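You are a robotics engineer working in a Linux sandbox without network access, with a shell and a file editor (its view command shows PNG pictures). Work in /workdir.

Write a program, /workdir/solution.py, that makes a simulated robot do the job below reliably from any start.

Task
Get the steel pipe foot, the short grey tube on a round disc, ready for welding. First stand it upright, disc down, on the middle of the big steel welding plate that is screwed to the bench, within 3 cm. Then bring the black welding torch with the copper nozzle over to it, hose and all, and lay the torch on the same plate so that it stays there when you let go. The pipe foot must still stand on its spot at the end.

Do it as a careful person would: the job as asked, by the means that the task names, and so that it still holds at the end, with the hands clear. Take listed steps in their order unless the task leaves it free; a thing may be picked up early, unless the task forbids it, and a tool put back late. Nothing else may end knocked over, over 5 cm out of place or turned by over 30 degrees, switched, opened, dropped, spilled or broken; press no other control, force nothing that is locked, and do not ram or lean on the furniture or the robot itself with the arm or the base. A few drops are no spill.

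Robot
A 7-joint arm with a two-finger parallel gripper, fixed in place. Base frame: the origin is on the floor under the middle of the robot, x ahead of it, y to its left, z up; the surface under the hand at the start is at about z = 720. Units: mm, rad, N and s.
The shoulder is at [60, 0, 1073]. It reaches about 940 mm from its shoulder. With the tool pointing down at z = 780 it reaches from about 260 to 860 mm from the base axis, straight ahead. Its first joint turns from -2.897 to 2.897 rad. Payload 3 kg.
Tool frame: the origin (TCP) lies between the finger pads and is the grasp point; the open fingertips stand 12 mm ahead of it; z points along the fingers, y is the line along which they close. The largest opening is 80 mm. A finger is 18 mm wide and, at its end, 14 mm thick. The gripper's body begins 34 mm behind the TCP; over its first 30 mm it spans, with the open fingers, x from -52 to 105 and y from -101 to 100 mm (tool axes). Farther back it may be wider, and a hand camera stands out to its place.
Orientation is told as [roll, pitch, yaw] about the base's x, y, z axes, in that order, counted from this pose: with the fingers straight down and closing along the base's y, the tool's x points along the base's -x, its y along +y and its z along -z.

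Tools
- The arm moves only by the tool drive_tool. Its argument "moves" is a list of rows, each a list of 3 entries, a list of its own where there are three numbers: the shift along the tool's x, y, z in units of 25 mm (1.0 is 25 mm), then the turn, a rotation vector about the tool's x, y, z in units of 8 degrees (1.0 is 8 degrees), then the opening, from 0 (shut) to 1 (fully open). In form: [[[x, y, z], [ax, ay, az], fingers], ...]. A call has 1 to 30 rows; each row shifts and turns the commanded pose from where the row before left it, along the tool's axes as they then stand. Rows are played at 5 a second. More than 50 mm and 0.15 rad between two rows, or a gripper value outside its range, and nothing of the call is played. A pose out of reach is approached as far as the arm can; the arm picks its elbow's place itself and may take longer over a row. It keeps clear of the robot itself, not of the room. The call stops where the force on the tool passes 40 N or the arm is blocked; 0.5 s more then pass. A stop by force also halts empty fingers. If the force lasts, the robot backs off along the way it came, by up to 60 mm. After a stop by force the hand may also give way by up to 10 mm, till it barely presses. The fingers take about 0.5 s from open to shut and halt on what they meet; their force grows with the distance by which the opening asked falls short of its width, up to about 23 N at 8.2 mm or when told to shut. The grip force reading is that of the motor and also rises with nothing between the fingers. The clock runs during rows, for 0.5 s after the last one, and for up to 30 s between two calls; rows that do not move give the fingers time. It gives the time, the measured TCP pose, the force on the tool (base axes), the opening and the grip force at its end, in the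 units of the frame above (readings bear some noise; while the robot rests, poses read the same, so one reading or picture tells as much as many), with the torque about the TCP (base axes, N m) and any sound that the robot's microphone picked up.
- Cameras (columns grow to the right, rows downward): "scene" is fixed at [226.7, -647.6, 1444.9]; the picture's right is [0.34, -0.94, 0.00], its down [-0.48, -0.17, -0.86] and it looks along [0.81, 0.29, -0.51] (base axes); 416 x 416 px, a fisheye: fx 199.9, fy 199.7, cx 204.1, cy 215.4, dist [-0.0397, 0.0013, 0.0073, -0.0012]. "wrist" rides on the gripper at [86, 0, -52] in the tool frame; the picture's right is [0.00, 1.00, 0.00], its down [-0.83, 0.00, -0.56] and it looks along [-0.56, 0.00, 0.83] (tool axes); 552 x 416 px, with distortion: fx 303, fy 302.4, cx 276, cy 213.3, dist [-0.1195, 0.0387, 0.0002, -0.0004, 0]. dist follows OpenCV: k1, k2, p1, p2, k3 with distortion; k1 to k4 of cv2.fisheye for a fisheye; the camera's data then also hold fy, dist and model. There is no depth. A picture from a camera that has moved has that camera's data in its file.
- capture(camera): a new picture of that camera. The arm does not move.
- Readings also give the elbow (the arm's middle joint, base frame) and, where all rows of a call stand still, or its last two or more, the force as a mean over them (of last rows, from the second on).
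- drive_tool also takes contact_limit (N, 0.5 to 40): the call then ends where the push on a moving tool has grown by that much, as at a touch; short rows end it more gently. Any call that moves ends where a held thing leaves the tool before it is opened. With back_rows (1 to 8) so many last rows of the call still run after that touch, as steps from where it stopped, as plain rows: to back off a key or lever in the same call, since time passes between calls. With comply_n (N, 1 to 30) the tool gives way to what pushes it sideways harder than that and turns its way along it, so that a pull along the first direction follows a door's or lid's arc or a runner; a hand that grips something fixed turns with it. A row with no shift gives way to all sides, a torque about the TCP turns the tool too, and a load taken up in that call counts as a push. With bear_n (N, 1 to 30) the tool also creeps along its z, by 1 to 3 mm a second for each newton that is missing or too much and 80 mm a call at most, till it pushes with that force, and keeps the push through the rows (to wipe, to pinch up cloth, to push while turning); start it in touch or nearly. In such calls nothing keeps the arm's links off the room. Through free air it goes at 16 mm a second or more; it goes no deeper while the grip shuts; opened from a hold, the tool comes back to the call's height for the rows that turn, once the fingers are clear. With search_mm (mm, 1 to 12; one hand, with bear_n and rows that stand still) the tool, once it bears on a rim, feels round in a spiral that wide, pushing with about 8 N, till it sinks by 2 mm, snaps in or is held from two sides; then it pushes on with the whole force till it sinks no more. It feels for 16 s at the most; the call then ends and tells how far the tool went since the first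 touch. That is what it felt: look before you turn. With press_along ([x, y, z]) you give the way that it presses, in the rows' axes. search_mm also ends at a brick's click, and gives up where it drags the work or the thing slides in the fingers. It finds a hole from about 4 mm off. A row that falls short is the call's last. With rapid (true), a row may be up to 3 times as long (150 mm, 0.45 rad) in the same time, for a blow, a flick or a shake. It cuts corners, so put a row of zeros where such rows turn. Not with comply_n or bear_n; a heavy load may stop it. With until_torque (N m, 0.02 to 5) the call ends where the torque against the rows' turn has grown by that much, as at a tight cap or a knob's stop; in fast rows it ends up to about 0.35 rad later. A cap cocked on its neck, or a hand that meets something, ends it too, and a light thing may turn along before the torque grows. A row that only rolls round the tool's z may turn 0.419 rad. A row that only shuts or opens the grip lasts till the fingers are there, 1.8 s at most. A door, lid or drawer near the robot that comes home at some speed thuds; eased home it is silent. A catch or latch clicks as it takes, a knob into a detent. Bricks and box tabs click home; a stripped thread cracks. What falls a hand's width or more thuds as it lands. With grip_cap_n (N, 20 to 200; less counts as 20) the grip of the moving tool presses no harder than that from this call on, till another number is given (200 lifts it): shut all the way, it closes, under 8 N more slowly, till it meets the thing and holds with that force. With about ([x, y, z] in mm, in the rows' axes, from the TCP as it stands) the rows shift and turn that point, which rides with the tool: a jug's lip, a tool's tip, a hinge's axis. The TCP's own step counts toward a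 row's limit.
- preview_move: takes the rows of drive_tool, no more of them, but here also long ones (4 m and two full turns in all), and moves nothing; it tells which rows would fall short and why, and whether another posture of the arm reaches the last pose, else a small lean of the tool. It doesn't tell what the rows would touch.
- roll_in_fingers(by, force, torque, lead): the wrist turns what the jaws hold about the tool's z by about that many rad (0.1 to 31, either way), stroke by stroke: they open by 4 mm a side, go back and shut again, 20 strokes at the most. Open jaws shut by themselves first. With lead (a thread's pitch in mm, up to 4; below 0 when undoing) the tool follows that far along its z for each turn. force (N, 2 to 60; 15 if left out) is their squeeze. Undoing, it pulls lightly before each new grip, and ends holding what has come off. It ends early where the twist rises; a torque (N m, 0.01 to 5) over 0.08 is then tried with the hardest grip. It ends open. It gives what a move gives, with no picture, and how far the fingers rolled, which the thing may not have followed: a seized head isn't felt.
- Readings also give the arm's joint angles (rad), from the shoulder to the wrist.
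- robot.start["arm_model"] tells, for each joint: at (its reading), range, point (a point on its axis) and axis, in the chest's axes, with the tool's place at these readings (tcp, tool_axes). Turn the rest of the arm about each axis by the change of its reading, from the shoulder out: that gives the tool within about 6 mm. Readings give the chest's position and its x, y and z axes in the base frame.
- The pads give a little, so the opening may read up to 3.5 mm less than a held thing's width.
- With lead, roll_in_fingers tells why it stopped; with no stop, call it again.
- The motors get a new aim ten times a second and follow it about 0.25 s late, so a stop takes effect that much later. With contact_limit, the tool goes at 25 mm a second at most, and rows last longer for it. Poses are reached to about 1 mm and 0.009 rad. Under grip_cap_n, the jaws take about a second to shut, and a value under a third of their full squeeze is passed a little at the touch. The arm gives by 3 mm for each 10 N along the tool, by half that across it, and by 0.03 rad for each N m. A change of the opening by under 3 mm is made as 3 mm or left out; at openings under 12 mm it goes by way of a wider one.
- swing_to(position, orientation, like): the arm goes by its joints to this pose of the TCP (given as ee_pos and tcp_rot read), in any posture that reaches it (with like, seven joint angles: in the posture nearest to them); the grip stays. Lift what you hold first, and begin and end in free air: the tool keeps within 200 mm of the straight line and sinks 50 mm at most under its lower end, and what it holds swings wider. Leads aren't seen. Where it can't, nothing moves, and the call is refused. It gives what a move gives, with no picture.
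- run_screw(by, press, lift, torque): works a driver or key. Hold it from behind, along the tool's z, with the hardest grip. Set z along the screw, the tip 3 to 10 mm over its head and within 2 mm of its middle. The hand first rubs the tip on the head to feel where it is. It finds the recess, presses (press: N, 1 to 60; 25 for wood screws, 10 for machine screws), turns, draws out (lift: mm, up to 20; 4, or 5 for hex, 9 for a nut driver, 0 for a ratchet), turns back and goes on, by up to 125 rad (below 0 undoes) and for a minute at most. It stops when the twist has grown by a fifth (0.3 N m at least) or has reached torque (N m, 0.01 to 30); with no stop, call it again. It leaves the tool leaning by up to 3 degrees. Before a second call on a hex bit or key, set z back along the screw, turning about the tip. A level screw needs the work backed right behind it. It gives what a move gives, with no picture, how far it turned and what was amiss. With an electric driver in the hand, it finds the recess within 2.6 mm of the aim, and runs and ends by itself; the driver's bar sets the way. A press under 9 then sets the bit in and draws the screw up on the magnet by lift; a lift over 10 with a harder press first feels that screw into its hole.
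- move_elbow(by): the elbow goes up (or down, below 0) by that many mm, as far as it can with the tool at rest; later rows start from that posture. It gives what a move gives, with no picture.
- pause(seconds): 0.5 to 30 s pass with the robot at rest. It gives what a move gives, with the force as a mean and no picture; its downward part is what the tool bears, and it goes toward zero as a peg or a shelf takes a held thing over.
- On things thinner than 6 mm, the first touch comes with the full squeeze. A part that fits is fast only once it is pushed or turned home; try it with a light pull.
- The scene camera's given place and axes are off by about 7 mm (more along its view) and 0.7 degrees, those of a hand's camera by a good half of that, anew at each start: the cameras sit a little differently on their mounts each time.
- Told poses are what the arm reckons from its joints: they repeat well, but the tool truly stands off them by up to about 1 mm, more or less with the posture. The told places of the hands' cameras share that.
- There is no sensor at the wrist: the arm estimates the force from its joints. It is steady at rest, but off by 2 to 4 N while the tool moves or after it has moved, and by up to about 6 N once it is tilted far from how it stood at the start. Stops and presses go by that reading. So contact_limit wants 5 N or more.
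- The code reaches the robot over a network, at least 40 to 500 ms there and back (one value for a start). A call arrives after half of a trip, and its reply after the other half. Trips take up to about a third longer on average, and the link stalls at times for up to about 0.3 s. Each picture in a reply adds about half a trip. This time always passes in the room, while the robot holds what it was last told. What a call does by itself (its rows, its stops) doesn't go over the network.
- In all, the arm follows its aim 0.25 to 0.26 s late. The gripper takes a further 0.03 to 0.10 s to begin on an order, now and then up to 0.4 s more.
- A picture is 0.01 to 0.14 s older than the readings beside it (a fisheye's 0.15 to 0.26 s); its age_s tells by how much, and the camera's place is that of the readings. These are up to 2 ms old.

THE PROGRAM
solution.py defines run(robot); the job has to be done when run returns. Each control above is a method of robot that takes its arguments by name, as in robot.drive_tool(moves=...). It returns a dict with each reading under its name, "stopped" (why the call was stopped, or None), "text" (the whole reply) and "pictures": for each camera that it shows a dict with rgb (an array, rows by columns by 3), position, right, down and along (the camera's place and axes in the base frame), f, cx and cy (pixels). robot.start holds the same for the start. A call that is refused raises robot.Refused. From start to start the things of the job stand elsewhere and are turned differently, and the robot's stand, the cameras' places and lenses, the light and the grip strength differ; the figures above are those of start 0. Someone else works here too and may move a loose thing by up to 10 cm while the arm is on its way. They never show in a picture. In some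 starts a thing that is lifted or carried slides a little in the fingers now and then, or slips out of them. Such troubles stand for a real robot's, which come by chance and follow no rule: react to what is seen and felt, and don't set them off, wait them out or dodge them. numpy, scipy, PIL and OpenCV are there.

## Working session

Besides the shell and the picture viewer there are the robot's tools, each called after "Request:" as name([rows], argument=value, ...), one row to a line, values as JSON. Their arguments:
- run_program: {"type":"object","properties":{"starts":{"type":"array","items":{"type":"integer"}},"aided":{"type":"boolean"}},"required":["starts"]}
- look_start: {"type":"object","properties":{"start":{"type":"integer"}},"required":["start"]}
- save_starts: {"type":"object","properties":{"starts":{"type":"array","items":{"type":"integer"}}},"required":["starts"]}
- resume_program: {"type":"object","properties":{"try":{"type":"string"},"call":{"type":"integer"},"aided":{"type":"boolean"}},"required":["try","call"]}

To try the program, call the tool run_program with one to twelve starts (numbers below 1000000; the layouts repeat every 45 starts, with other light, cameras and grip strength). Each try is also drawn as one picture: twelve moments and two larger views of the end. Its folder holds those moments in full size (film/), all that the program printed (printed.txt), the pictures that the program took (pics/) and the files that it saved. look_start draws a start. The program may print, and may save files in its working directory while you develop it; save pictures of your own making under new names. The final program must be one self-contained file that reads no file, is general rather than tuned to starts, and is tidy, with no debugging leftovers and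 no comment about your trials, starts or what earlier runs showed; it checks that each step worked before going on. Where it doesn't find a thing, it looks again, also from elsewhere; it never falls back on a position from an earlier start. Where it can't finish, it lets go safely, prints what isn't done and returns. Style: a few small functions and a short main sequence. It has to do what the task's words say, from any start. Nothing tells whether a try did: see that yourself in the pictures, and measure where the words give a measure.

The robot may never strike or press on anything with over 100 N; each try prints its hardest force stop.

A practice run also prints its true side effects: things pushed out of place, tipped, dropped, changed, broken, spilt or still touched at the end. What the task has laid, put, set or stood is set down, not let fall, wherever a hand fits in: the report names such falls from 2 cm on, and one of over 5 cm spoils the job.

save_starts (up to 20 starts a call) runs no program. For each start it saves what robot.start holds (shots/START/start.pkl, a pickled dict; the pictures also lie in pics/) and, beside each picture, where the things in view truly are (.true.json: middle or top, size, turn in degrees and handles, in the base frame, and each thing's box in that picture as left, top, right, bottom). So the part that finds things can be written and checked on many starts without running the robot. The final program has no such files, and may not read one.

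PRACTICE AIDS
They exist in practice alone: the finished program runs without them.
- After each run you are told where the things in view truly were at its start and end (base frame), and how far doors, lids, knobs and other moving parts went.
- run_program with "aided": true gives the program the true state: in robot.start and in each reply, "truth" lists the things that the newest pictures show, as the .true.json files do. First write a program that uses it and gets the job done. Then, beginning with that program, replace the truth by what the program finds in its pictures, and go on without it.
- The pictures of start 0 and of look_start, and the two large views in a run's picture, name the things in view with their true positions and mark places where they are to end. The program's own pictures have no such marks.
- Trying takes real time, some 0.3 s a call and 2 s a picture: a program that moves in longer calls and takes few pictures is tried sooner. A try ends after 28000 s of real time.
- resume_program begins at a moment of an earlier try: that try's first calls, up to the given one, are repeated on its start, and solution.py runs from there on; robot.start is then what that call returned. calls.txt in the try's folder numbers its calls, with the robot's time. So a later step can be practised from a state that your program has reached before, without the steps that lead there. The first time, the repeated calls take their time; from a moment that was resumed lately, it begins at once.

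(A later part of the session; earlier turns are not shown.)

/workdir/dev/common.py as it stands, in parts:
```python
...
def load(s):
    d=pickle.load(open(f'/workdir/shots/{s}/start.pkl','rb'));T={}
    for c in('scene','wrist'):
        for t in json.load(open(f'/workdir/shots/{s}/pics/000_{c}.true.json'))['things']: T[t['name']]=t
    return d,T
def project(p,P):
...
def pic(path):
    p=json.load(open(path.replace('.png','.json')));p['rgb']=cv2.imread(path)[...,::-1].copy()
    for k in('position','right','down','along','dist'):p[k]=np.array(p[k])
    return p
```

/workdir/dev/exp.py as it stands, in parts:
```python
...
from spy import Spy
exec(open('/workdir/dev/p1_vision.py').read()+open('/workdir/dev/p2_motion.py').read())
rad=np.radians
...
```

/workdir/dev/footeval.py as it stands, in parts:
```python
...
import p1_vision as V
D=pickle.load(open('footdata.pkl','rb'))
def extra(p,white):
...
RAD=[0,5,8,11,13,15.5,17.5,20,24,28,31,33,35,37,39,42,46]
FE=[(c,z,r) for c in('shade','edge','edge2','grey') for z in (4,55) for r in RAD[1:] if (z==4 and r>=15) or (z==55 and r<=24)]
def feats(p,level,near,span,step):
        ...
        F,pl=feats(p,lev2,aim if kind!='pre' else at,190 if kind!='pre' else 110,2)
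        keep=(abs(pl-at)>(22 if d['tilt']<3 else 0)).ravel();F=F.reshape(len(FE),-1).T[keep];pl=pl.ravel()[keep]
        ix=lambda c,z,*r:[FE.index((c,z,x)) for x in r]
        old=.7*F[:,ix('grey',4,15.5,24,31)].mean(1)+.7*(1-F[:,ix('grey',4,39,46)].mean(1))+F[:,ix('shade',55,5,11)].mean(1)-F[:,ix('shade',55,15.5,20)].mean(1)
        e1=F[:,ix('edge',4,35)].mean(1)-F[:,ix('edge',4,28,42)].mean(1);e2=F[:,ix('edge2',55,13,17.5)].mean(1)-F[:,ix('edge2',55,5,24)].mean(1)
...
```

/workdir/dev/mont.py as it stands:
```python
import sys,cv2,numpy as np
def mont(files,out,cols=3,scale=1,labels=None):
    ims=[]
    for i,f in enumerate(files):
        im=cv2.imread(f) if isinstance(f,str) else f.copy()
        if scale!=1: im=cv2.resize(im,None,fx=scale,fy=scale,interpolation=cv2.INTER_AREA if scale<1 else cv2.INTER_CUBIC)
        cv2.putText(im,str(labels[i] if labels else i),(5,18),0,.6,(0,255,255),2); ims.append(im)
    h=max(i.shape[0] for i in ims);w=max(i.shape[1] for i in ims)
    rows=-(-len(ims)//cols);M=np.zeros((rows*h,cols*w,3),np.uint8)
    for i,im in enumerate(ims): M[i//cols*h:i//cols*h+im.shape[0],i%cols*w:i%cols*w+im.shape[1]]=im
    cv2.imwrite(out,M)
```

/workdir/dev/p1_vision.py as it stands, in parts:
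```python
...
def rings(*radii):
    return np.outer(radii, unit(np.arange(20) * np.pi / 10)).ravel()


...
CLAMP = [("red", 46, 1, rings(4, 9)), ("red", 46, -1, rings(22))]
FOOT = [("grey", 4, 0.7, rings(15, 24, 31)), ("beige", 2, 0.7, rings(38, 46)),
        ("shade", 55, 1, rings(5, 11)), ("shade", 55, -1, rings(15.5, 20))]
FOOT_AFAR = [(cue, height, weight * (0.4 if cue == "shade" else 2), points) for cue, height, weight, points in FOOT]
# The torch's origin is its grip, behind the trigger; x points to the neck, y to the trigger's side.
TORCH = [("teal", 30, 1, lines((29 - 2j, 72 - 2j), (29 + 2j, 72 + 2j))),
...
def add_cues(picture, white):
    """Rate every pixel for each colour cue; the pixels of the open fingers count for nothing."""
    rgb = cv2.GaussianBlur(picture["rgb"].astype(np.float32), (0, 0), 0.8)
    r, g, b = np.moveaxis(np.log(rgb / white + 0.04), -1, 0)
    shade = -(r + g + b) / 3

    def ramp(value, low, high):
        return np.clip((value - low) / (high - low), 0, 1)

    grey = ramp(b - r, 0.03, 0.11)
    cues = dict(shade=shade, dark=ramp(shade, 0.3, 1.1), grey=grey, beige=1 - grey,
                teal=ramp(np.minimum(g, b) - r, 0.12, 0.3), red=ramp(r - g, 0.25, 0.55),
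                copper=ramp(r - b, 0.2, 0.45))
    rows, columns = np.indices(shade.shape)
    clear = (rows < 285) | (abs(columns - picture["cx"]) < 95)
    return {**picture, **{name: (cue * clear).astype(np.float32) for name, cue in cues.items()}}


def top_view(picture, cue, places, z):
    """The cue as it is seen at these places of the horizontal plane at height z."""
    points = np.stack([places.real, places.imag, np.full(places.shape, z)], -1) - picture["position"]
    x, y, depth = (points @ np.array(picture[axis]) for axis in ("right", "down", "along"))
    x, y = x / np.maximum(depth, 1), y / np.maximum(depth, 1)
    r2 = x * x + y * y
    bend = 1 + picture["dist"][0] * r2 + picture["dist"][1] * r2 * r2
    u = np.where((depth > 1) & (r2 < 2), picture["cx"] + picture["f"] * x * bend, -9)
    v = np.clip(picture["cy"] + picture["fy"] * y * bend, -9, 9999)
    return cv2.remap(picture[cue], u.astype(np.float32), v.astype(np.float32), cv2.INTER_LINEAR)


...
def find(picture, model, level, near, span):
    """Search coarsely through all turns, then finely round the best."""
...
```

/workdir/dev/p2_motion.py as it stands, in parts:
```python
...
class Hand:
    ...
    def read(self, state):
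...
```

```bash
cd /workdir/dev && cat > fe2.py <<'E'
import pickle,numpy as np,sys
from footeval import FE
O=pickle.load(open('footfe.pkl','rb'))
def W(model):
    w=np.zeros(len(FE));b=0
    for c,z,k,rs in model:
        if c=='beige': b+=k;c='grey';k=-k
        for r in rs: w[FE.index((c,z,r))]+=k/len(rs)
    return w,b
def ev(model,name=''):
    w,b=W(model);s=name+' '
    for kind in('far','pre'):
        for on in(True,False):
            P=np.sort([(o['pos']@w).max()+b for o in O if o['pos'] is not None and o['kind']==kind and o['on']==on]);s+=f"| {kind}{'P' if on else 'B'} {P[0]:.2f} {P[1]:.2f} {P[len(P)//10]:.2f} {P[len(P)//2]:.2f} "
    for kind in('far','pre','other'):
        N=np.sort([(o['neg']@w).max()+b for o in O if o['kind']==kind and len(o['neg'])])[::-1];s+=f"| neg {kind} {N[0]:.2f} {N[2]:.2f} {N[len(N)//10]:.2f} {N[len(N)//2]:.2f} "
    print(s)
old=[('grey',4,.7,(15.5,24,31)),('beige',4,.7,(39,46)),('shade',55,1,(5,11)),('shade',55,-1,(15.5,20))]
if __name__=='__main__':
    ev(old,'old')
    for e in('edge','edge2'):
        for k in(1,2):
            ev(old+[(e,4,k,(33,)),(e,4,-k,(28,42))],f'{e} disc{k}')
            ev(old+[(e,55,k,(13,15.5)),(e,55,-k,(24,))],f'{e} rim{k}')
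            ev(old+[(e,4,k,(33,)),(e,4,-k,(28,42)),(e,55,k,(13,15.5)),(e,55,-k,(24,))],f'{e} both{k}')
    for rin in((5,11),(8,11),(11,),(5,8,11)):
      for ro in((15.5,20),(15.5,),(15.5,17.5),(15.5,17.5,20,24),(20,24)):
        ev(old[:2]+[('shade',55,1,rin),('shade',55,-1,ro)],f'{rin}{ro}')
E
python3 fe2.py
```

```text
old | farP 1.25 1.57 1.98 2.33 | farB 1.96 1.98 2.61 3.04 | preP 1.44 1.45 1.45 1.52 | preB 1.11 1.16 1.80 2.36 | neg far 2.51 2.26 1.86 1.70 | neg pre 2.44 2.10 1.87 1.53 | neg other 2.35 2.18 1.89 1.57 
edge disc1 | farP 1.33 1.60 2.40 2.81 | farB 2.07 2.19 3.06 3.54 | preP 1.62 1.63 1.65 1.94 | preB 1.05 1.25 1.96 2.80 | neg far 2.56 2.26 1.92 1.73 | neg pre 2.44 2.25 1.92 1.59 | neg other 2.37 2.24 1.88 1.62 
edge rim1 | farP 1.41 1.87 2.51 2.98 | farB 2.36 2.37 3.14 3.77 | preP 1.72 1.73 1.75 2.25 | preB 1.21 1.24 2.01 2.91 | neg far 2.98 2.70 2.16 2.00 | neg pre 2.83 2.67 2.18 1.85 | neg other 2.59 2.46 2.28 1.89 
edge both1 | farP 1.52 1.84 2.93 3.45 | farB 2.46 2.48 3.55 4.23 | preP 1.90 1.91 1.92 2.54 | preB 1.16 1.34 2.34 3.34 | neg far 3.01 2.69 2.19 2.03 | neg pre 2.84 2.67 2.21 1.88 | neg other 2.69 2.48 2.26 1.93 
edge disc2 | farP 1.43 1.65 2.84 3.31 | farB 2.16 2.32 3.39 4.06 | preP 1.85 1.89 1.94 2.38 | preB 1.05 1.32 2.46 3.29 | neg far 2.61 2.44 2.07 1.88 | neg pre 2.73 2.42 2.07 1.72 | neg other 2.51 2.37 2.03 1.75 
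edge rim2 | farP 1.61 2.15 3.05 3.65 | farB 2.72 2.74 3.71 4.51 | preP 2.08 2.14 2.21 2.95 | preB 1.21 1.26 2.33 3.51 | neg far 3.53 3.13 2.66 2.41 | neg pre 3.31 3.29 2.57 2.30 | neg other 3.02 2.94 2.73 2.33 
edge both2 | farP 1.82 2.14 3.82 4.57 | farB 2.95 2.96 4.50 5.46 | preP 2.47 2.48 2.51 3.39 | preB 1.23 1.48 2.94 4.35 | neg far 3.60 3.29 2.73 2.49 | neg pre 3.41 3.35 2.76 2.36 | neg other 3.38 3.02 2.79 2.42 
edge2 disc1 | farP 1.36 1.55 2.33 2.83 | farB 2.08 2.10 3.04 3.55 | preP 1.52 1.54 1.55 1.95 | preB 1.07 1.26 1.91 2.76 | neg far 2.53 2.25 1.92 1.72 | neg pre 2.44 2.25 1.93 1.58 | neg other 2.36 2.23 1.88 1.62 
edge2 rim1 | farP 1.42 1.84 2.54 3.06 | farB 2.34 2.37 3.20 3.82 | preP 1.73 1.74 1.75 2.22 | preB 1.17 1.22 2.03 2.94 | neg far 3.17 2.80 2.09 1.97 | neg pre 2.75 2.58 2.16 1.80 | neg other 2.61 2.48 2.23 1.88 
edge2 both1 | farP 1.56 1.84 2.95 3.55 | farB 2.39 2.43 3.56 4.33 | preP 1.80 1.80 1.81 2.48 | preB 1.12 1.28 2.23 3.33 | neg far 3.18 2.78 2.14 1.99 | neg pre 2.76 2.57 2.19 1.84 | neg other 2.65 2.50 2.19 1.91 
edge2 disc2 | farP 1.51 1.55 2.65 3.37 | farB 2.19 2.25 3.35 4.11 | preP 1.68 1.87 1.89 2.42 | preB 1.05 1.36 2.42 3.20 | neg far 2.54 2.43 2.08 1.90 | neg pre 2.71 2.37 2.06 1.69 | neg other 2.40 2.37 2.00 1.75 
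edge2 rim2 | farP 1.62 2.12 3.08 3.81 | farB 2.70 2.72 3.79 4.63 | preP 2.08 2.10 2.15 2.93 | preB 1.21 1.25 2.25 3.52 | neg far 3.83 3.33 2.54 2.33 | neg pre 3.19 3.11 2.65 2.15 | neg other 3.03 2.89 2.67 2.30 
edge2 both2 | farP 1.92 2.13 3.87 4.78 | farB 2.82 2.85 4.52 5.64 | preP 2.32 2.35 2.38 3.35 | preB 1.14 1.38 2.77 4.32 | neg far 3.85 3.30 2.62 2.42 | neg pre 3.23 3.20 2.77 2.28 | neg other 3.24 3.01 2.73 2.38 
(5, 11)(15.5, 20) | farP 1.25 1.57 1.98 2.33 | farB 1.96 1.98 2.61 3.04 | preP 1.44 1.45 1.45 1.52 | preB 1.11 1.16 1.80 2.36 | neg far 2.51 2.26 1.86 1.70 | neg pre 2.44 2.10 1.87 1.53 | neg other 2.35 2.18 1.89 1.57 
(5, 11)(15.5,) | farP 0.99 1.34 2.02 2.30 | farB 1.67 1.72 2.56 2.94 | preP 1.40 1.40 1.41 1.54 | preB 1.10 1.14 1.69 2.20 | neg far 2.49 2.27 1.77 1.63 | neg pre 2.22 2.02 1.74 1.46 | neg other 2.17 2.04 1.79 1.53 
(5, 11)(15.5, 17.5) | farP 1.08 1.39 1.99 2.31 | farB 1.75 1.81 2.59 3.01 | preP 1.42 1.44 1.45 1.46 | preB 1.10 1.16 1.74 2.29 | neg far 2.50 2.28 1.81 1.65 | neg pre 2.30 2.02 1.81 1.50 | neg other 2.23 2.11 1.86 1.55 
(5, 11)(15.5, 17.5, 20, 24) | farP 1.31 1.59 1.97 2.35 | farB 2.06 2.06 2.60 3.10 | preP 1.47 1.47 1.48 1.56 | preB 1.14 1.21 1.81 2.42 | neg far 2.52 2.27 1.89 1.74 | neg pre 2.50 2.20 1.93 1.56 | neg other 2.43 2.23 1.92 1.60 
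(5, 11)(20, 24) | farP 1.54 1.55 1.96 2.40 | farB 2.22 2.23 2.63 3.21 | preP 1.59 1.59 1.60 1.67 | preB 1.17 1.21 1.84 2.56 | neg far 2.53 2.28 2.01 1.86 | neg pre 2.72 2.55 2.05 1.66 | neg other 2.66 2.33 2.06 1.67 
(8, 11)(15.5, 20) | farP 1.19 1.38 1.92 2.22 | farB 1.99 2.03 2.55 2.96 | preP 1.44 1.51 1.58 1.61 | preB 1.16 1.17 1.75 2.42 | neg far 2.39 2.19 1.83 1.64 | neg pre 2.18 2.10 1.78 1.47 | neg other 2.31 2.03 1.83 1.55 
(8, 11)(15.5,) | farP 0.94 1.24 1.94 2.21 | farB 1.68 1.72 2.47 2.86 | preP 1.35 1.39 1.46 1.64 | preB 1.14 1.14 1.72 2.26 | neg far 2.36 2.19 1.74 1.55 | neg pre 1.95 1.87 1.66 1.39 | neg other 2.06 1.91 1.72 1.48 
(8, 11)(15.5, 17.5) | farP 1.03 1.28 1.92 2.21 | farB 1.76 1.80 2.53 2.93 | preP 1.45 1.47 1.53 1.57 | preB 1.15 1.16 1.77 2.35 | neg far 2.38 2.20 1.79 1.59 | neg pre 2.10 1.98 1.72 1.43 | neg other 2.18 1.95 1.77 1.51 
(8, 11)(15.5, 17.5, 20, 24) | farP 1.26 1.35 1.90 2.23 | farB 2.07 2.10 2.56 3.02 | preP 1.48 1.55 1.62 1.64 | preB 1.18 1.21 1.76 2.48 | neg far 2.39 2.20 1.88 1.69 | neg pre 2.30 2.19 1.79 1.51 | neg other 2.39 2.07 1.86 1.58 
(8, 11)(20, 24) | farP 1.37 1.49 1.89 2.29 | farB 2.30 2.30 2.57 3.11 | preP 1.50 1.63 1.71 1.75 | preB 1.21 1.21 1.85 2.63 | neg far 2.43 2.20 2.00 1.82 | neg pre 2.62 2.43 1.92 1.60 | neg other 2.60 2.26 2.00 1.67 
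(11,)(15.5, 20) | farP 1.19 1.26 1.88 2.17 | farB 1.89 1.91 2.46 2.92 | preP 1.38 1.41 1.65 1.67 | preB 1.17 1.19 1.71 2.47 | neg far 2.30 2.07 1.80 1.59 | neg pre 2.12 2.03 1.68 1.44 | neg other 2.15 1.91 1.75 1.50 
(11,)(15.5,) | farP 0.96 1.09 1.90 2.17 | farB 1.58 1.60 2.40 2.81 | preP 1.29 1.30 1.54 1.61 | preB 1.15 1.16 1.70 2.30 | neg far 2.26 2.07 1.70 1.50 | neg pre 1.83 1.80 1.56 1.33 | neg other 1.87 1.81 1.63 1.42 
(11,)(15.5, 17.5) | farP 1.02 1.15 1.87 2.16 | farB 1.66 1.69 2.42 2.89 | preP 1.39 1.39 1.59 1.62 | preB 1.16 1.17 1.71 2.39 | neg far 2.30 2.08 1.75 1.54 | neg pre 2.02 1.92 1.63 1.38 | neg other 1.99 1.87 1.69 1.46 
(11,)(15.5, 17.5, 20, 24) | farP 1.25 1.26 1.85 2.18 | farB 1.96 1.98 2.49 2.97 | preP 1.42 1.46 1.67 1.72 | preB 1.19 1.21 1.76 2.52 | neg far 2.32 2.08 1.85 1.64 | neg pre 2.22 2.14 1.74 1.48 | neg other 2.25 1.97 1.80 1.55 
(11,)(20, 24) | farP 1.33 1.52 1.82 2.22 | farB 2.20 2.20 2.49 3.06 | preP 1.44 1.53 1.63 1.81 | preB 1.21 1.23 1.87 2.67 | neg far 2.35 2.18 1.98 1.78 | neg pre 2.64 2.41 1.85 1.60 | neg other 2.51 2.21 1.95 1.65 
(5, 8, 11)(15.5, 20) | farP 1.23 1.58 1.98 2.32 | farB 2.02 2.03 2.60 3.04 | preP 1.49 1.51 1.51 1.53 | preB 1.12 1.16 1.77 2.37 | neg far 2.51 2.28 1.87 1.69 | neg pre 2.45 2.13 1.85 1.53 | neg other 2.42 2.21 1.89 1.58 
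(5, 8, 11)(15.5,) | farP 0.98 1.35 2.01 2.29 | farB 1.71 1.76 2.58 2.93 | preP 1.40 1.40 1.41 1.58 | preB 1.11 1.13 1.72 2.21 | neg far 2.48 2.28 1.78 1.63 | neg pre 2.23 1.94 1.77 1.46 | neg other 2.29 2.06 1.80 1.53 
(5, 8, 11)(15.5, 17.5) | farP 1.07 1.40 1.98 2.29 | farB 1.79 1.85 2.60 2.99 | preP 1.45 1.46 1.46 1.55 | preB 1.11 1.16 1.76 2.29 | neg far 2.50 2.29 1.82 1.65 | neg pre 2.30 2.03 1.81 1.51 | neg other 2.34 2.09 1.84 1.54 
(5, 8, 11)(15.5, 17.5, 20, 24) | farP 1.30 1.55 1.97 2.33 | farB 2.09 2.12 2.60 3.09 | preP 1.52 1.52 1.52 1.56 | preB 1.15 1.21 1.80 2.43 | neg far 2.51 2.29 1.90 1.74 | neg pre 2.50 2.20 1.88 1.57 | neg other 2.49 2.23 1.93 1.60 
(5, 8, 11)(20, 24) | farP 1.53 1.55 1.98 2.41 | farB 2.28 2.29 2.65 3.21 | preP 1.60 1.60 1.60 1.68 | preB 1.18 1.21 1.84 2.57 | neg far 2.52 2.28 2.02 1.87 | neg pre 2.69 2.48 2.01 1.65 | neg other 2.70 2.35 2.08 1.69 
```

```bash
cd /workdir/dev && sed -i "s/for c in('shade','edge','edge2','grey') for z/for c in('shade','edge','edge2','grey','beige') for z/; s/\.7\*(1-F\[:,ix('grey',4,39,46)\]\.mean(1))/.7*F[:,ix('beige',4,39,46)].mean(1)/; s/>(22 if d/>(40 if d/" footeval.py && sed -i "/if c=='beige': b+=k/d" fe2.py && time python3 footeval.py && python3 - <<'E'
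from fe2 import *
ev(old,'old')
for e in('edge','edge2'):
    for k in(1,2,3):
        for ro in ((28,42),(42,),(26+2,42,46),(24,42)):
            ev(old+[(e,4,k,(33,)),(e,4,-k,ro)],f'{e} disc{k}{ro}')
        ev(old+[(e,4,k,(33,)),(e,4,-k,(28,42)),(e,55,k/2,(13,15.5)),(e,55,-k/2,(24,))],f'{e} both{k}')
w,b=W(old+[('edge',4,2,(33,)),('edge',4,-2,(28,42))])
print(sorted([(round(float((o['pos']@w).max()),2),o['kind'],o['file'][14:]) for o in O if o['pos'] is not None])[:14])
print(sorted([(round(float((o['neg']@w).max()),2),o['kind'],o['file'][14:],np.round(o['negat'][(o['neg']@w).argmax()])) for o in O if len(o['neg'])],key=lambda x:-x[0])[:14])
E
```

```text
1022
old | farP 1.25 1.57 1.98 2.33 | farB 1.96 1.98 2.61 3.04 | preP 1.44 1.45 1.45 1.52 | preB 1.11 1.16 1.80 2.36 | neg far 2.51 2.26 1.66 1.56 | neg pre 2.10 1.95 1.71 1.43 | neg other 2.20 2.16 1.81 1.51 
edge disc1(28, 42) | farP 1.33 1.60 2.40 2.81 | farB 2.07 2.19 3.06 3.54 | preP 1.62 1.63 1.65 1.94 | preB 1.05 1.25 1.96 2.79 | neg far 2.56 2.26 1.74 1.61 | neg pre 2.35 2.07 1.79 1.52 | neg other 2.30 2.22 1.83 1.58 
edge disc1(42,) | farP 1.29 1.61 2.42 2.77 | farB 2.18 2.29 3.12 3.58 | preP 1.74 1.78 1.79 1.95 | preB 1.04 1.26 2.04 2.82 | neg far 2.59 2.36 1.83 1.72 | neg pre 2.40 2.25 1.93 1.60 | neg other 2.26 2.20 1.90 1.64 
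edge disc1(28, 42, 46) | farP 1.36 1.63 2.42 2.82 | farB 2.19 2.27 3.10 3.58 | preP 1.65 1.66 1.67 1.96 | preB 1.08 1.30 1.98 2.80 | neg far 2.60 2.30 1.76 1.64 | neg pre 2.38 2.12 1.80 1.54 | neg other 2.26 2.20 1.84 1.59 
edge disc1(24, 42) | farP 1.30 1.62 2.39 2.75 | farB 2.13 2.19 3.09 3.50 | preP 1.74 1.75 1.77 1.87 | preB 1.00 1.19 2.04 2.75 | neg far 2.56 2.26 1.73 1.59 | neg pre 2.43 2.06 1.79 1.54 | neg other 2.26 2.24 1.83 1.57 
edge both1 | farP 1.42 1.72 2.69 3.13 | farB 2.26 2.33 3.29 3.88 | preP 1.75 1.75 1.78 2.27 | preB 1.09 1.30 2.15 3.05 | neg far 2.79 2.48 1.88 1.74 | neg pre 2.53 2.28 1.97 1.64 | neg other 2.50 2.32 1.99 1.73 
edge disc2(28, 42) | farP 1.43 1.65 2.84 3.31 | farB 2.16 2.32 3.39 4.06 | preP 1.85 1.89 1.94 2.38 | preB 1.05 1.32 2.46 3.29 | neg far 2.61 2.44 1.97 1.82 | neg pre 2.73 2.25 1.96 1.67 | neg other 2.51 2.35 1.98 1.72 
edge disc2(42,) | farP 1.36 1.64 2.87 3.24 | farB 2.38 2.49 3.60 4.20 | preP 1.98 2.00 2.19 2.37 | preB 1.21 1.34 2.58 3.34 | neg far 2.74 2.63 2.27 2.03 | neg pre 2.86 2.72 2.40 1.92 | neg other 2.42 2.35 2.14 1.88 
edge disc2(28, 42, 46) | farP 1.47 1.72 2.85 3.32 | farB 2.40 2.48 3.54 4.14 | preP 1.93 1.93 1.99 2.43 | preB 1.11 1.44 2.52 3.30 | neg far 2.69 2.51 2.06 1.88 | neg pre 2.73 2.39 2.13 1.71 | neg other 2.43 2.33 2.02 1.76 
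edge disc2(24, 42) | farP 1.34 1.68 2.79 3.20 | farB 2.28 2.33 3.41 4.00 | preP 1.93 2.12 2.16 2.27 | preB 1.02 1.23 2.47 3.22 | neg far 2.63 2.27 1.95 1.81 | neg pre 2.78 2.32 2.04 1.68 | neg other 2.43 2.34 1.97 1.72 
edge both2 | farP 1.62 1.89 3.35 3.93 | farB 2.55 2.63 3.99 4.73 | preP 2.15 2.15 2.18 2.90 | preB 1.09 1.40 2.63 3.81 | neg far 3.06 2.76 2.21 2.05 | neg pre 3.07 2.74 2.28 1.93 | neg other 2.89 2.59 2.27 2.01 
edge disc3(28, 42) | farP 1.53 1.71 3.28 3.82 | farB 2.25 2.44 3.72 4.62 | preP 2.02 2.27 2.31 2.84 | preB 1.18 1.40 2.89 3.83 | neg far 3.02 2.82 2.26 2.04 | neg pre 3.11 2.54 2.26 1.85 | neg other 2.71 2.50 2.18 1.90 
edge disc3(42,) | farP 1.44 1.68 3.30 3.73 | farB 2.59 2.69 3.99 4.84 | preP 2.22 2.26 2.58 2.84 | preB 1.42 1.42 3.02 3.87 | neg far 3.47 3.04 2.74 2.34 | neg pre 3.46 3.39 2.94 2.25 | neg other 2.74 2.67 2.43 2.16 
edge disc3(28, 42, 46) | farP 1.60 1.84 3.32 3.85 | farB 2.61 2.68 3.92 4.74 | preP 2.15 2.30 2.30 2.91 | preB 1.17 1.59 2.95 3.83 | neg far 3.12 2.92 2.41 2.12 | neg pre 3.11 2.70 2.51 1.96 | neg other 2.59 2.49 2.25 1.98 
edge disc3(24, 42) | farP 1.39 1.75 3.17 3.67 | farB 2.44 2.46 3.76 4.57 | preP 2.23 2.55 2.58 2.74 | preB 1.14 1.28 2.92 3.69 | neg far 2.86 2.64 2.25 2.07 | neg pre 3.19 2.67 2.29 1.86 | neg other 2.61 2.59 2.20 1.94 
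edge both3 | farP 1.83 2.07 4.07 4.76 | farB 2.83 2.94 4.66 5.66 | preP 2.59 2.62 2.67 3.58 | preB 1.20 1.49 3.17 4.57 | neg far 3.43 3.30 2.61 2.40 | neg pre 3.62 3.20 2.64 2.23 | neg other 3.30 2.94 2.61 2.31 
edge2 disc1(28, 42) | farP 1.36 1.55 2.33 2.83 | farB 2.08 2.10 3.04 3.55 | preP 1.52 1.54 1.55 1.95 | preB 1.07 1.26 1.91 2.76 | neg far 2.53 2.25 1.73 1.62 | neg pre 2.34 2.05 1.80 1.52 | neg other 2.25 2.23 1.84 1.57 
edge2 disc1(42,) | farP 1.37 1.62 2.33 2.80 | farB 2.18 2.26 3.10 3.57 | preP 1.64 1.65 1.66 1.97 | preB 1.04 1.26 1.96 2.78 | neg far 2.54 2.28 1.82 1.71 | neg pre 2.37 2.23 1.91 1.60 | neg other 2.19 2.16 1.87 1.63 
edge2 disc1(28, 42, 46) | farP 1.37 1.60 2.35 2.85 | farB 2.17 2.18 3.08 3.58 | preP 1.54 1.55 1.56 1.96 | preB 1.09 1.30 1.95 2.76 | neg far 2.56 2.27 1.76 1.65 | neg pre 2.37 2.12 1.81 1.54 | neg other 2.23 2.20 1.84 1.59 
edge2 disc1(24, 42) | farP 1.34 1.61 2.34 2.79 | farB 2.13 2.19 3.05 3.53 | preP 1.63 1.64 1.66 1.93 | preB 1.02 1.22 1.95 2.75 | neg far 2.54 2.23 1.72 1.61 | neg pre 2.39 2.02 1.83 1.53 | neg other 2.23 2.22 1.83 1.57 
edge2 both1 | farP 1.46 1.69 2.63 3.19 | farB 2.21 2.29 3.31 3.94 | preP 1.64 1.66 1.68 2.21 | preB 1.09 1.27 2.05 3.03 | neg far 2.86 2.52 1.85 1.74 | neg pre 2.49 2.22 1.94 1.64 | neg other 2.45 2.34 1.96 1.72 
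edge2 disc2(28, 42) | farP 1.51 1.55 2.65 3.37 | farB 2.19 2.25 3.35 4.11 | preP 1.68 1.87 1.89 2.42 | preB 1.05 1.36 2.42 3.20 | neg far 2.54 2.36 2.01 1.83 | neg pre 2.71 2.32 2.01 1.65 | neg other 2.40 2.36 1.96 1.71 
edge2 disc2(42,) | farP 1.53 1.63 2.68 3.32 | farB 2.37 2.43 3.44 4.17 | preP 1.92 1.93 1.95 2.47 | preB 1.14 1.35 2.50 3.22 | neg far 2.56 2.49 2.26 1.98 | neg pre 2.84 2.75 2.44 1.87 | neg other 2.35 2.29 2.09 1.85 
edge2 disc2(28, 42, 46) | farP 1.53 1.63 2.68 3.38 | farB 2.35 2.37 3.40 4.14 | preP 1.73 1.84 1.87 2.46 | preB 1.12 1.44 2.44 3.21 | neg far 2.60 2.40 2.09 1.86 | neg pre 2.72 2.39 2.14 1.69 | neg other 2.38 2.31 2.00 1.74 
edge2 disc2(24, 42) | farP 1.46 1.61 2.62 3.27 | farB 2.29 2.30 3.38 4.07 | preP 1.93 1.94 1.96 2.37 | preB 1.04 1.29 2.44 3.18 | neg far 2.57 2.21 1.99 1.83 | neg pre 2.71 2.44 2.05 1.65 | neg other 2.36 2.32 1.95 1.72 
edge2 both2 | farP 1.72 1.83 3.28 4.05 | farB 2.44 2.55 3.94 4.87 | preP 2.09 2.09 2.12 2.89 | preB 1.08 1.37 2.55 3.75 | neg far 3.20 2.77 2.21 2.05 | neg pre 2.97 2.62 2.28 1.92 | neg other 2.80 2.60 2.23 1.97 
edge2 disc3(28, 42) | farP 1.62 1.66 3.02 3.93 | farB 2.29 2.36 3.70 4.66 | preP 1.86 2.29 2.32 2.87 | preB 1.12 1.44 2.78 3.66 | neg far 2.87 2.83 2.35 2.04 | neg pre 3.09 2.63 2.31 1.86 | neg other 2.57 2.49 2.15 1.90 
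edge2 disc3(42,) | farP 1.68 1.72 3.06 3.85 | farB 2.57 2.61 3.78 4.77 | preP 2.15 2.19 2.33 2.97 | preB 1.27 1.43 2.89 3.71 | neg far 3.19 2.91 2.72 2.28 | neg pre 3.65 3.44 3.02 2.22 | neg other 2.71 2.61 2.36 2.09 
edge2 disc3(28, 42, 46) | farP 1.68 1.74 3.06 3.93 | farB 2.51 2.54 3.77 4.68 | preP 1.93 2.27 2.31 2.92 | preB 1.18 1.58 2.81 3.69 | neg far 2.96 2.82 2.47 2.11 | neg pre 3.08 2.85 2.53 1.98 | neg other 2.56 2.48 2.22 1.94 
edge2 disc3(24, 42) | farP 1.58 1.68 2.97 3.77 | farB 2.41 2.44 3.72 4.60 | preP 2.19 2.27 2.36 2.81 | preB 1.07 1.36 2.85 3.63 | neg far 2.68 2.60 2.35 2.05 | neg pre 3.14 2.71 2.37 1.87 | neg other 2.59 2.55 2.25 1.91 
edge2 both3 | farP 1.97 1.99 3.96 4.94 | farB 2.68 2.78 4.56 5.81 | preP 2.44 2.52 2.64 3.56 | preB 1.14 1.46 3.10 4.52 | neg far 3.54 3.19 2.63 2.39 | neg pre 3.47 3.00 2.62 2.24 | neg other 3.17 2.92 2.60 2.28 
[(1.05, 'pre', '033_start32/pics/017_wrist.png'), (1.32, 'pre', '031_start32/pics/028_wrist.png'), (1.34, 'pre', '031_start32/pics/017_wrist.png'), (1.43, 'far', '033_start32/pics/106_wrist.png'), (1.65, 'far', '022_start42/pics/216_wrist.png'), (1.65, 'far', '033_start32/pics/032_wrist.png'), (1.85, 'pre', '030_start42/pics/150_wrist.png'), (1.89, 'far', '031_start32/pics/040_wrist.png'), (1.89, 'pre', '022_start42/pics/274_wrist.png'), (1.93, 'pre', '022_start42/pics/289_wrist.png'), (1.93, 'pre', '044_start181/pics/032_wrist.png'), (1.94, 'pre', '022_start42/pics/229_wrist.png'), (1.94, 'pre', '044_start181/pics/017_wrist.png'), (1.95, 'pre', '022_start42/pics/259_wrist.png')]
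[(2.73, 'pre', '034_start33/pics/056_wrist.png', np.complex128(2+2j)), (2.61, 'far', '036_start30/pics/040_wrist.png', np.complex128(-2-3j)), (2.51, 'other', '040_start16/pics/163_wrist.png', np.complex128(223-182j)), (2.46, 'far', '034_start33/pics/052_wrist.png', np.complex128(-4-6j)), (2.44, 'far', '036_start30/pics/038_wrist.png', np.complex128(5+8j)), (2.44, 'far', '042_start27/pics/027_wrist.png', np.complex128(4+5j)), (2.42, 'pre', '036_start30/pics/044_wrist.png', np.complex128(8+6j)), (2.37, 'other', '040_start16/pics/131_wrist.png', np.complex128(225-187j)), (2.35, 'other', '042_start41/pics/038_wrist.png', np.complex128(285-369j)), (2.33, 'other', '025_start41/pics/067_wrist.png', np.complex128(276-369j)), (2.31, 'other', '025_start38/pics/104_wrist.png', np.complex128(336-192j)), (2.3, 'far', '034_start33/pics/050_wrist.png', np.complex128(4+4j)), (2.3, 'other', '040_start16/pics/123_wrist.png', np.complex128(229-179j)), (2.28, 'other', '040_start16/pics/147_wrist.png', np.complex128(230-185j))]
real	6m21.426s
user	6m9.372s
sys	0m2.811s
```

```bash
cd /workdir/dev && python3 -c "
from mont import mont
L=['033_start32/pics/017','031_start32/pics/028','033_start32/pics/106','033_start32/pics/032','022_start42/pics/216','044_start181/pics/017','044_start181/pics/032','040_start16/pics/163','042_start41/pics/038']
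mont(['../runs/'+n+'_wrist.png' for n in L],'t.png',3,.9,L)"; SKIP="RESULT plate" N=12 ./res 32 181
```

```text
== 32: clamp s0.93 (149,83);foot s3.18 err(-12,1);foot s2.29 err(-18,4);foot s2.52 err(-11,-6);torch s3.06 err(-12,-1)-1;[grip (616,-218) z720 t-82];cover 0.00;torch s2.94 err(-15,0)-1;easy False 3.7 (310,-194);drawn 5.0;laid (150,-83) 748 t -54 1.7 -0.11 33.9;torch s2.88 err(-11,0)-1; el1156
== 181: clamp s0.92 (150,84);foot s3.11 err(-8,-2);foot 0 s2.04 err(-7,-3);foot s3.09 err(-8,-2);foot 0 s2.03 err(-6,-2);foot s2.55 err(-7,-6);torch s3.04 err(6,1)2;[grip (432,-223) z720 t83];cover 0.00;torch 0 s2.37 err(6,1)0;easy False 6.3 54;laid (156,-18) 752 t 42 1.5 0.02 33.9; el1159
```

View /workdir/dev/t.png

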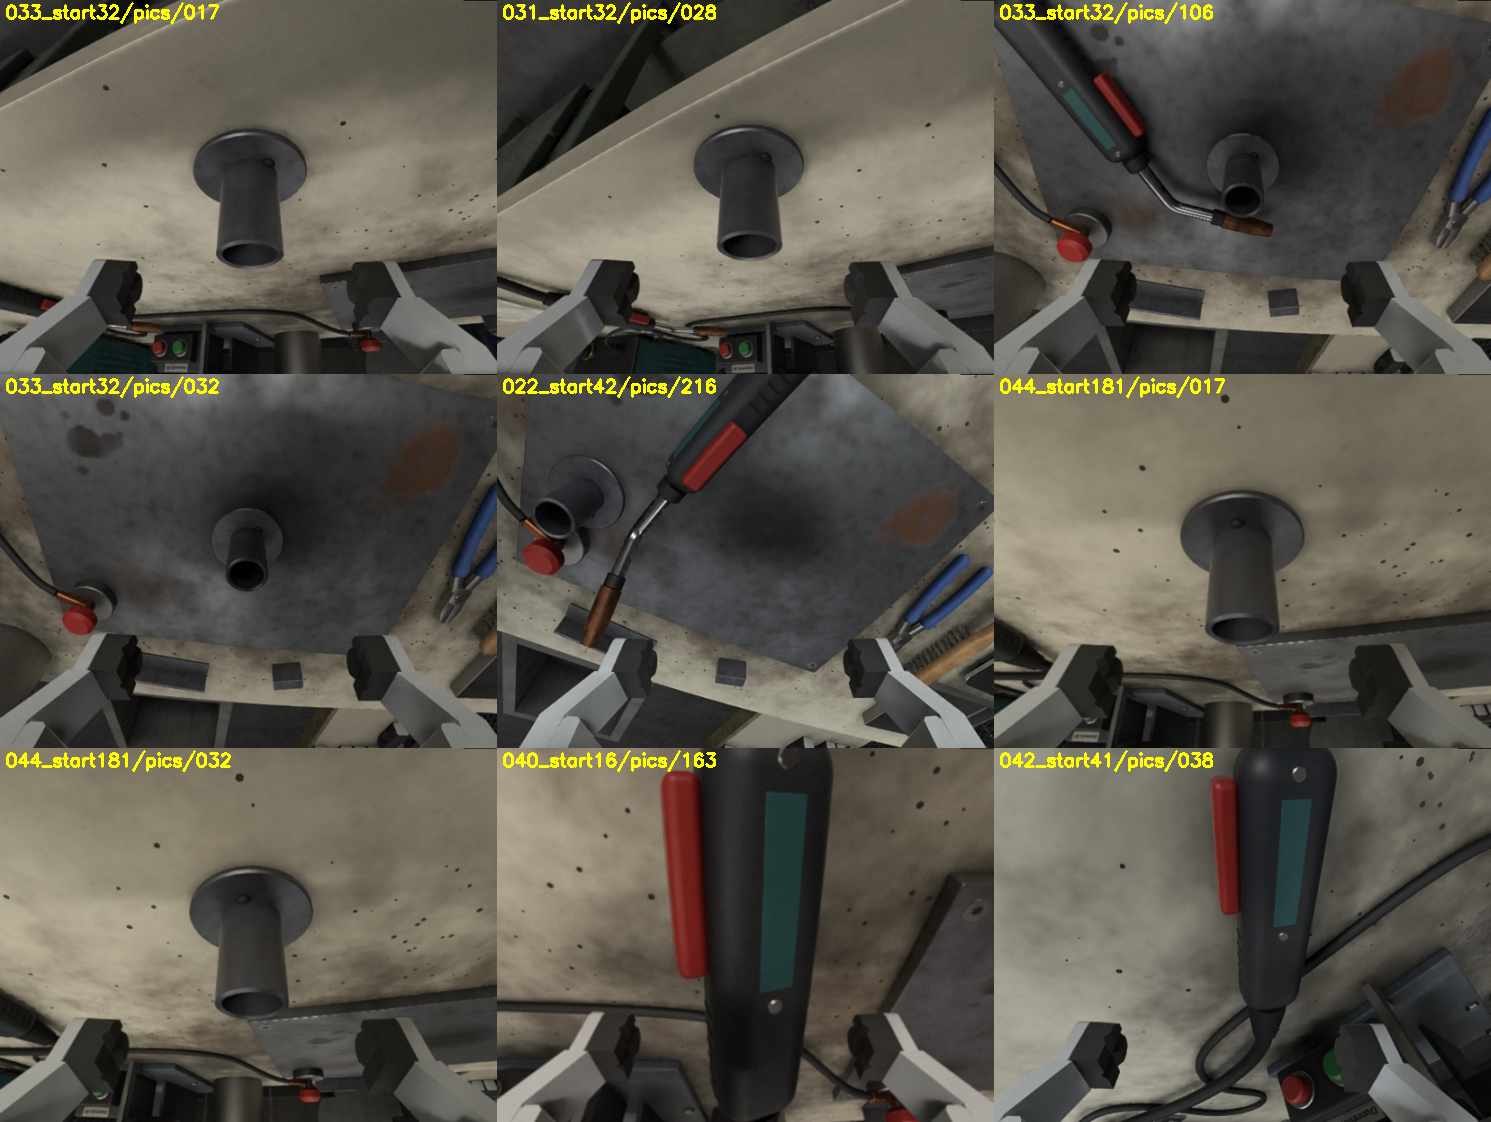

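```bash
cd /workdir/dev && cp p1_vision.py p1_old.py && python3 - <<'E'
s=open('p1_vision.py').read()
s=s.replace('''FOOT = [("grey", 4, 0.7, rings(15, 24, 31)), ("beige", 2, 0.7, rings(38, 46)),
        ("shade", 55, 1, rings(5, 11)), ("shade", 55, -1, rings(15.5, 20))]
FOOT_AFAR = [(cue, height, weight * (0.4 if cue == "shade" else 2), points) for cue, height, weight, points in FOOT]
''','''FOOT = [("grey", 4, 0.5, rings(15, 24, 31)), ("beige", 2, 0.5, rings(38, 46)),
        ("edge", 4, 1.4, rings(33)), ("edge", 4, -1.4, rings(27, 42)),
        ("shade", 55, 0.7, rings(5, 11)), ("shade", 55, -0.7, rings(15.5, 20))]
FOOT_AFAR = [(cue, height, weight * (5 if cue in ("grey", "beige") else 1), points) for cue, height, weight, points in FOOT]
''')
s=s.replace('''    grey = ramp(b - r, 0.03, 0.11)
    cues = dict(shade=shade, dark=ramp(shade, 0.3, 1.1), grey=grey, beige=1 - grey,
''','''    grey = ramp(b - r, 0.03, 0.11)
    edge = ramp(np.hypot(*np.gradient(shade)), 0.01, 0.05)
    cues = dict(shade=shade, dark=ramp(shade, 0.3, 1.1), edge=edge, grey=grey, beige=1 - grey,
''')
open('p1_vision.py','w').write(s)
E
cat > fe3.py <<'E'
import pickle,glob,os,numpy as np
from view import *
from hooks import truth
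import p1_vision as V, p1_old as V0
from multiprocessing import Pool
cv2.setNumThreads(1)
D=pickle.load(open('footdata.pkl','rb'))
def one(d):
    p=pic(d['file']);at,_,zb=d['foot'];O,b,_=d['plate'];lev=lambda a:732 if abs(((a-O)/np.exp(1j*b)).real)<200 and abs(((a-O)/np.exp(1j*b)).imag)<150 else 720
    aim=p['position']+p['along']*(p['position'][2]-735)/-p['along'][2];aim=complex(*aim[:2])
    kind='far' if 945<d['z']<965 and abs(p['along'][2]+.83)<.03 else 'pre' if d['z']<900 and abs(aim-at)<150 else None
    if not kind: return None
    p=V.add_cues(p,d['white']);r=dict(file=d['file'][14:],kind=kind,on=lev(at)==732,tilt=d['tilt'])
    for n,M in(('new',V),('old',V0)):
        f=M.find(p,M.FOOT,lev(at),at,190 if kind=='far' else 40);r[n]=(f.score,abs(f.at-at))
        q=dict(p)
        if kind=='pre':
            g=[M.find(p,M.FOOT,lev(at),at+85*np.exp(1j*a),40) for a in np.angle(at-60)+np.array([1.57,-1.57,3.14])]
            r[n+'neg']=max(x.score for x in g)
        else:
            u=project(p,np.array([[(at+48*np.exp(1j*a)).real,(at+48*np.exp(1j*a)).imag,z] for a in np.arange(0,6.3,.4) for z in(lev(at),lev(at)+40)]))
            m=np.zeros((416,552),np.uint8);cv2.fillConvexPoly(m,cv2.convexHull(u.astype(np.int32)),1)
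            if n=='new': inp=V.add_cues({**p,'rgb':cv2.inpaint(np.ascontiguousarray(p['rgb']),m,3,cv2.INPAINT_TELEA)},d['white'])
            r[n+'neg']=M.find(inp,M.FOOT,lev(at),at,190).score
    return r
if __name__=='__main__':
    R=[r for r in Pool(2).map(one,D,20) if r];pickle.dump(R,open('fe3.pkl','wb'))
    for n in('old','new'):
        for kind in('far','pre'):
            for on in(True,False):
                S=[r for r in R if r['kind']==kind and r['on']==on and r['tilt']<3];P=np.sort([r[n][0] for r in S if r[n][1]<22]);N=np.sort([r[n+'neg'] for r in S])[::-1]
                print(n,kind,on,len(S),'wrong',sum(r[n][1]>=22 for r in S),'pos',P[:5].round(2),P[len(P)//10].round(2),P[len(P)//2].round(2),'neg',N[:5].round(2),N[len(N)//10].round(2),N[len(N)//2].round(2),'err',np.mean([r[n][1] for r in S if r[n][1]<22]).round(1))
    print([(r['file'],r['kind'],r['tilt'],np.round(r['new'],1),np.round(r['old'],1)) for r in R if r['tilt']>=3 or r['new'][1]>22 and r['kind']=='far'][:25])
E
time python3 fe3.py
```

```text
old far True 245 wrong 0 pos [1.66 1.79 1.9  1.93 1.94] 2.01 2.38 neg [1.73 1.69 1.69 1.68 1.68] 1.65 1.59 err 3.9
old far False 224 wrong 3 pos [2.44 2.48 2.54 2.55 2.58] 2.69 3.08 neg [1.81 1.78 1.77 1.75 1.74] 1.67 1.46 err 4.2
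old pre True 35 wrong 3 pos [1.51 1.51 1.51 1.51 1.51] 1.51 1.53 neg [1.84 1.66 1.58 1.52 1.51] 1.52 1.37 err 8.6
old pre False 172 wrong 2 pos [1.26 1.57 1.57 1.67 1.71] 2.03 2.39 neg [2.05 2.   1.98 1.97 1.94] 1.71 1.39 err 5.3
new far True 245 wrong 0 pos [1.77 1.95 1.99 1.99 2.  ] 2.09 2.36 neg [1.52 1.43 1.42 1.42 1.41] 1.33 1.24 err 3.8
new far False 224 wrong 3 pos [2.32 2.41 2.49 2.51 2.52] 2.67 2.94 neg [1.46 1.46 1.46 1.45 1.45] 1.34 1.12 err 4.1
new pre True 35 wrong 2 pos [1.07 1.4  1.43 1.45 1.45] 1.45 1.67 neg [1.55 1.29 1.22 1.22 1.2 ] 1.22 1.13 err 2.9
new pre False 172 wrong 0 pos [1.61 1.61 1.67 1.67 1.68] 1.84 2.35 neg [1.48 1.45 1.43 1.37 1.35] 1.25 1.08 err 4.3
[('030_start11/pics/069_wrist.png', 'far', 109, array([  1., 175.]), array([  1.1, 156.8])), ('030_start11/pics/081_wrist.png', 'far', 109, array([ 1.3, 10.6]), array([ 1.5, 13.5])), ('030_start11/pics/086_wrist.png', 'far', 109, array([  0.3, 275.1]), array([  0.3, 279. ])), ('030_start11/pics/101_wrist.png', 'far', 109, array([  0.3, 212.6]), array([  0.4, 213.6])), ('030_start12/pics/014_wrist.png', 'far', 0, array([  0. , 282.8]), array([  0. , 282.8])), ('030_start12/pics/019_wrist.png', 'far', 0, array([  0.3, 236. ]), array([  0.4, 282.8])), ('030_start12/pics/038_wrist.png', 'far', 0, array([2.000e-01, 2.733e+02]), array([2.000e-01, 2.828e+02])), ('031_start11/pics/072_wrist.png', 'far', 109, array([  1.1, 175.8]), array([  1.4, 174.5])), ('031_start11/pics/087_wrist.png', 'far', 109, array([  0. , 282.8]), array([  0. , 282.8])), ('031_start11/pics/090_wrist.png', 'far', 109, array([  0. , 282.8]), array([  0. , 282.8])), ('031_start11/pics/106_wrist.png', 'far', 109, array([  1.3, 246.1]), array([  1.5, 254.3])), ('031_start11/pics/111_wrist.png', 'far', 109, array([  1.2, 193.3]), array([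  1.4, 164.6])), ('031_start11/pics/129_wrist.png', 'far', 109, array([ 1. , 92.6]), array([  1.4, 195.4])), ('034_start33/pics/050_wrist.png', 'far', 14, array([1.4, 4.6]), array([1.8, 3. ])), ('034_start33/pics/052_wrist.png', 'far', 14, array([1.9, 2.5]), array([2.5, 2.7])), ('034_start33/pics/056_wrist.png', 'pre', 14, array([2. , 2.7]), array([2.1, 1.5])), ('036_start30/pics/038_wrist.png', 'far', 12, array([1.7, 4. ]), array([2. , 3.6])), ('036_start30/pics/040_wrist.png', 'far', 12, array([2.1, 5.3]), array([2.6, 4.3])), ('036_start30/pics/044_wrist.png', 'pre', 12, array([1.8, 9.6]), array([2., 5.])), ('042_start27/pics/027_wrist.png', 'far', 14, array([1.6, 6.9]), array([2. , 4.6])), ('042_start27/pics/030_wrist.png', 'far', 14, array([1.9, 1.8]), array([2.4, 3.5]))]
real	0m36.181s
user	0m57.034s
sys	0m7.411s
```

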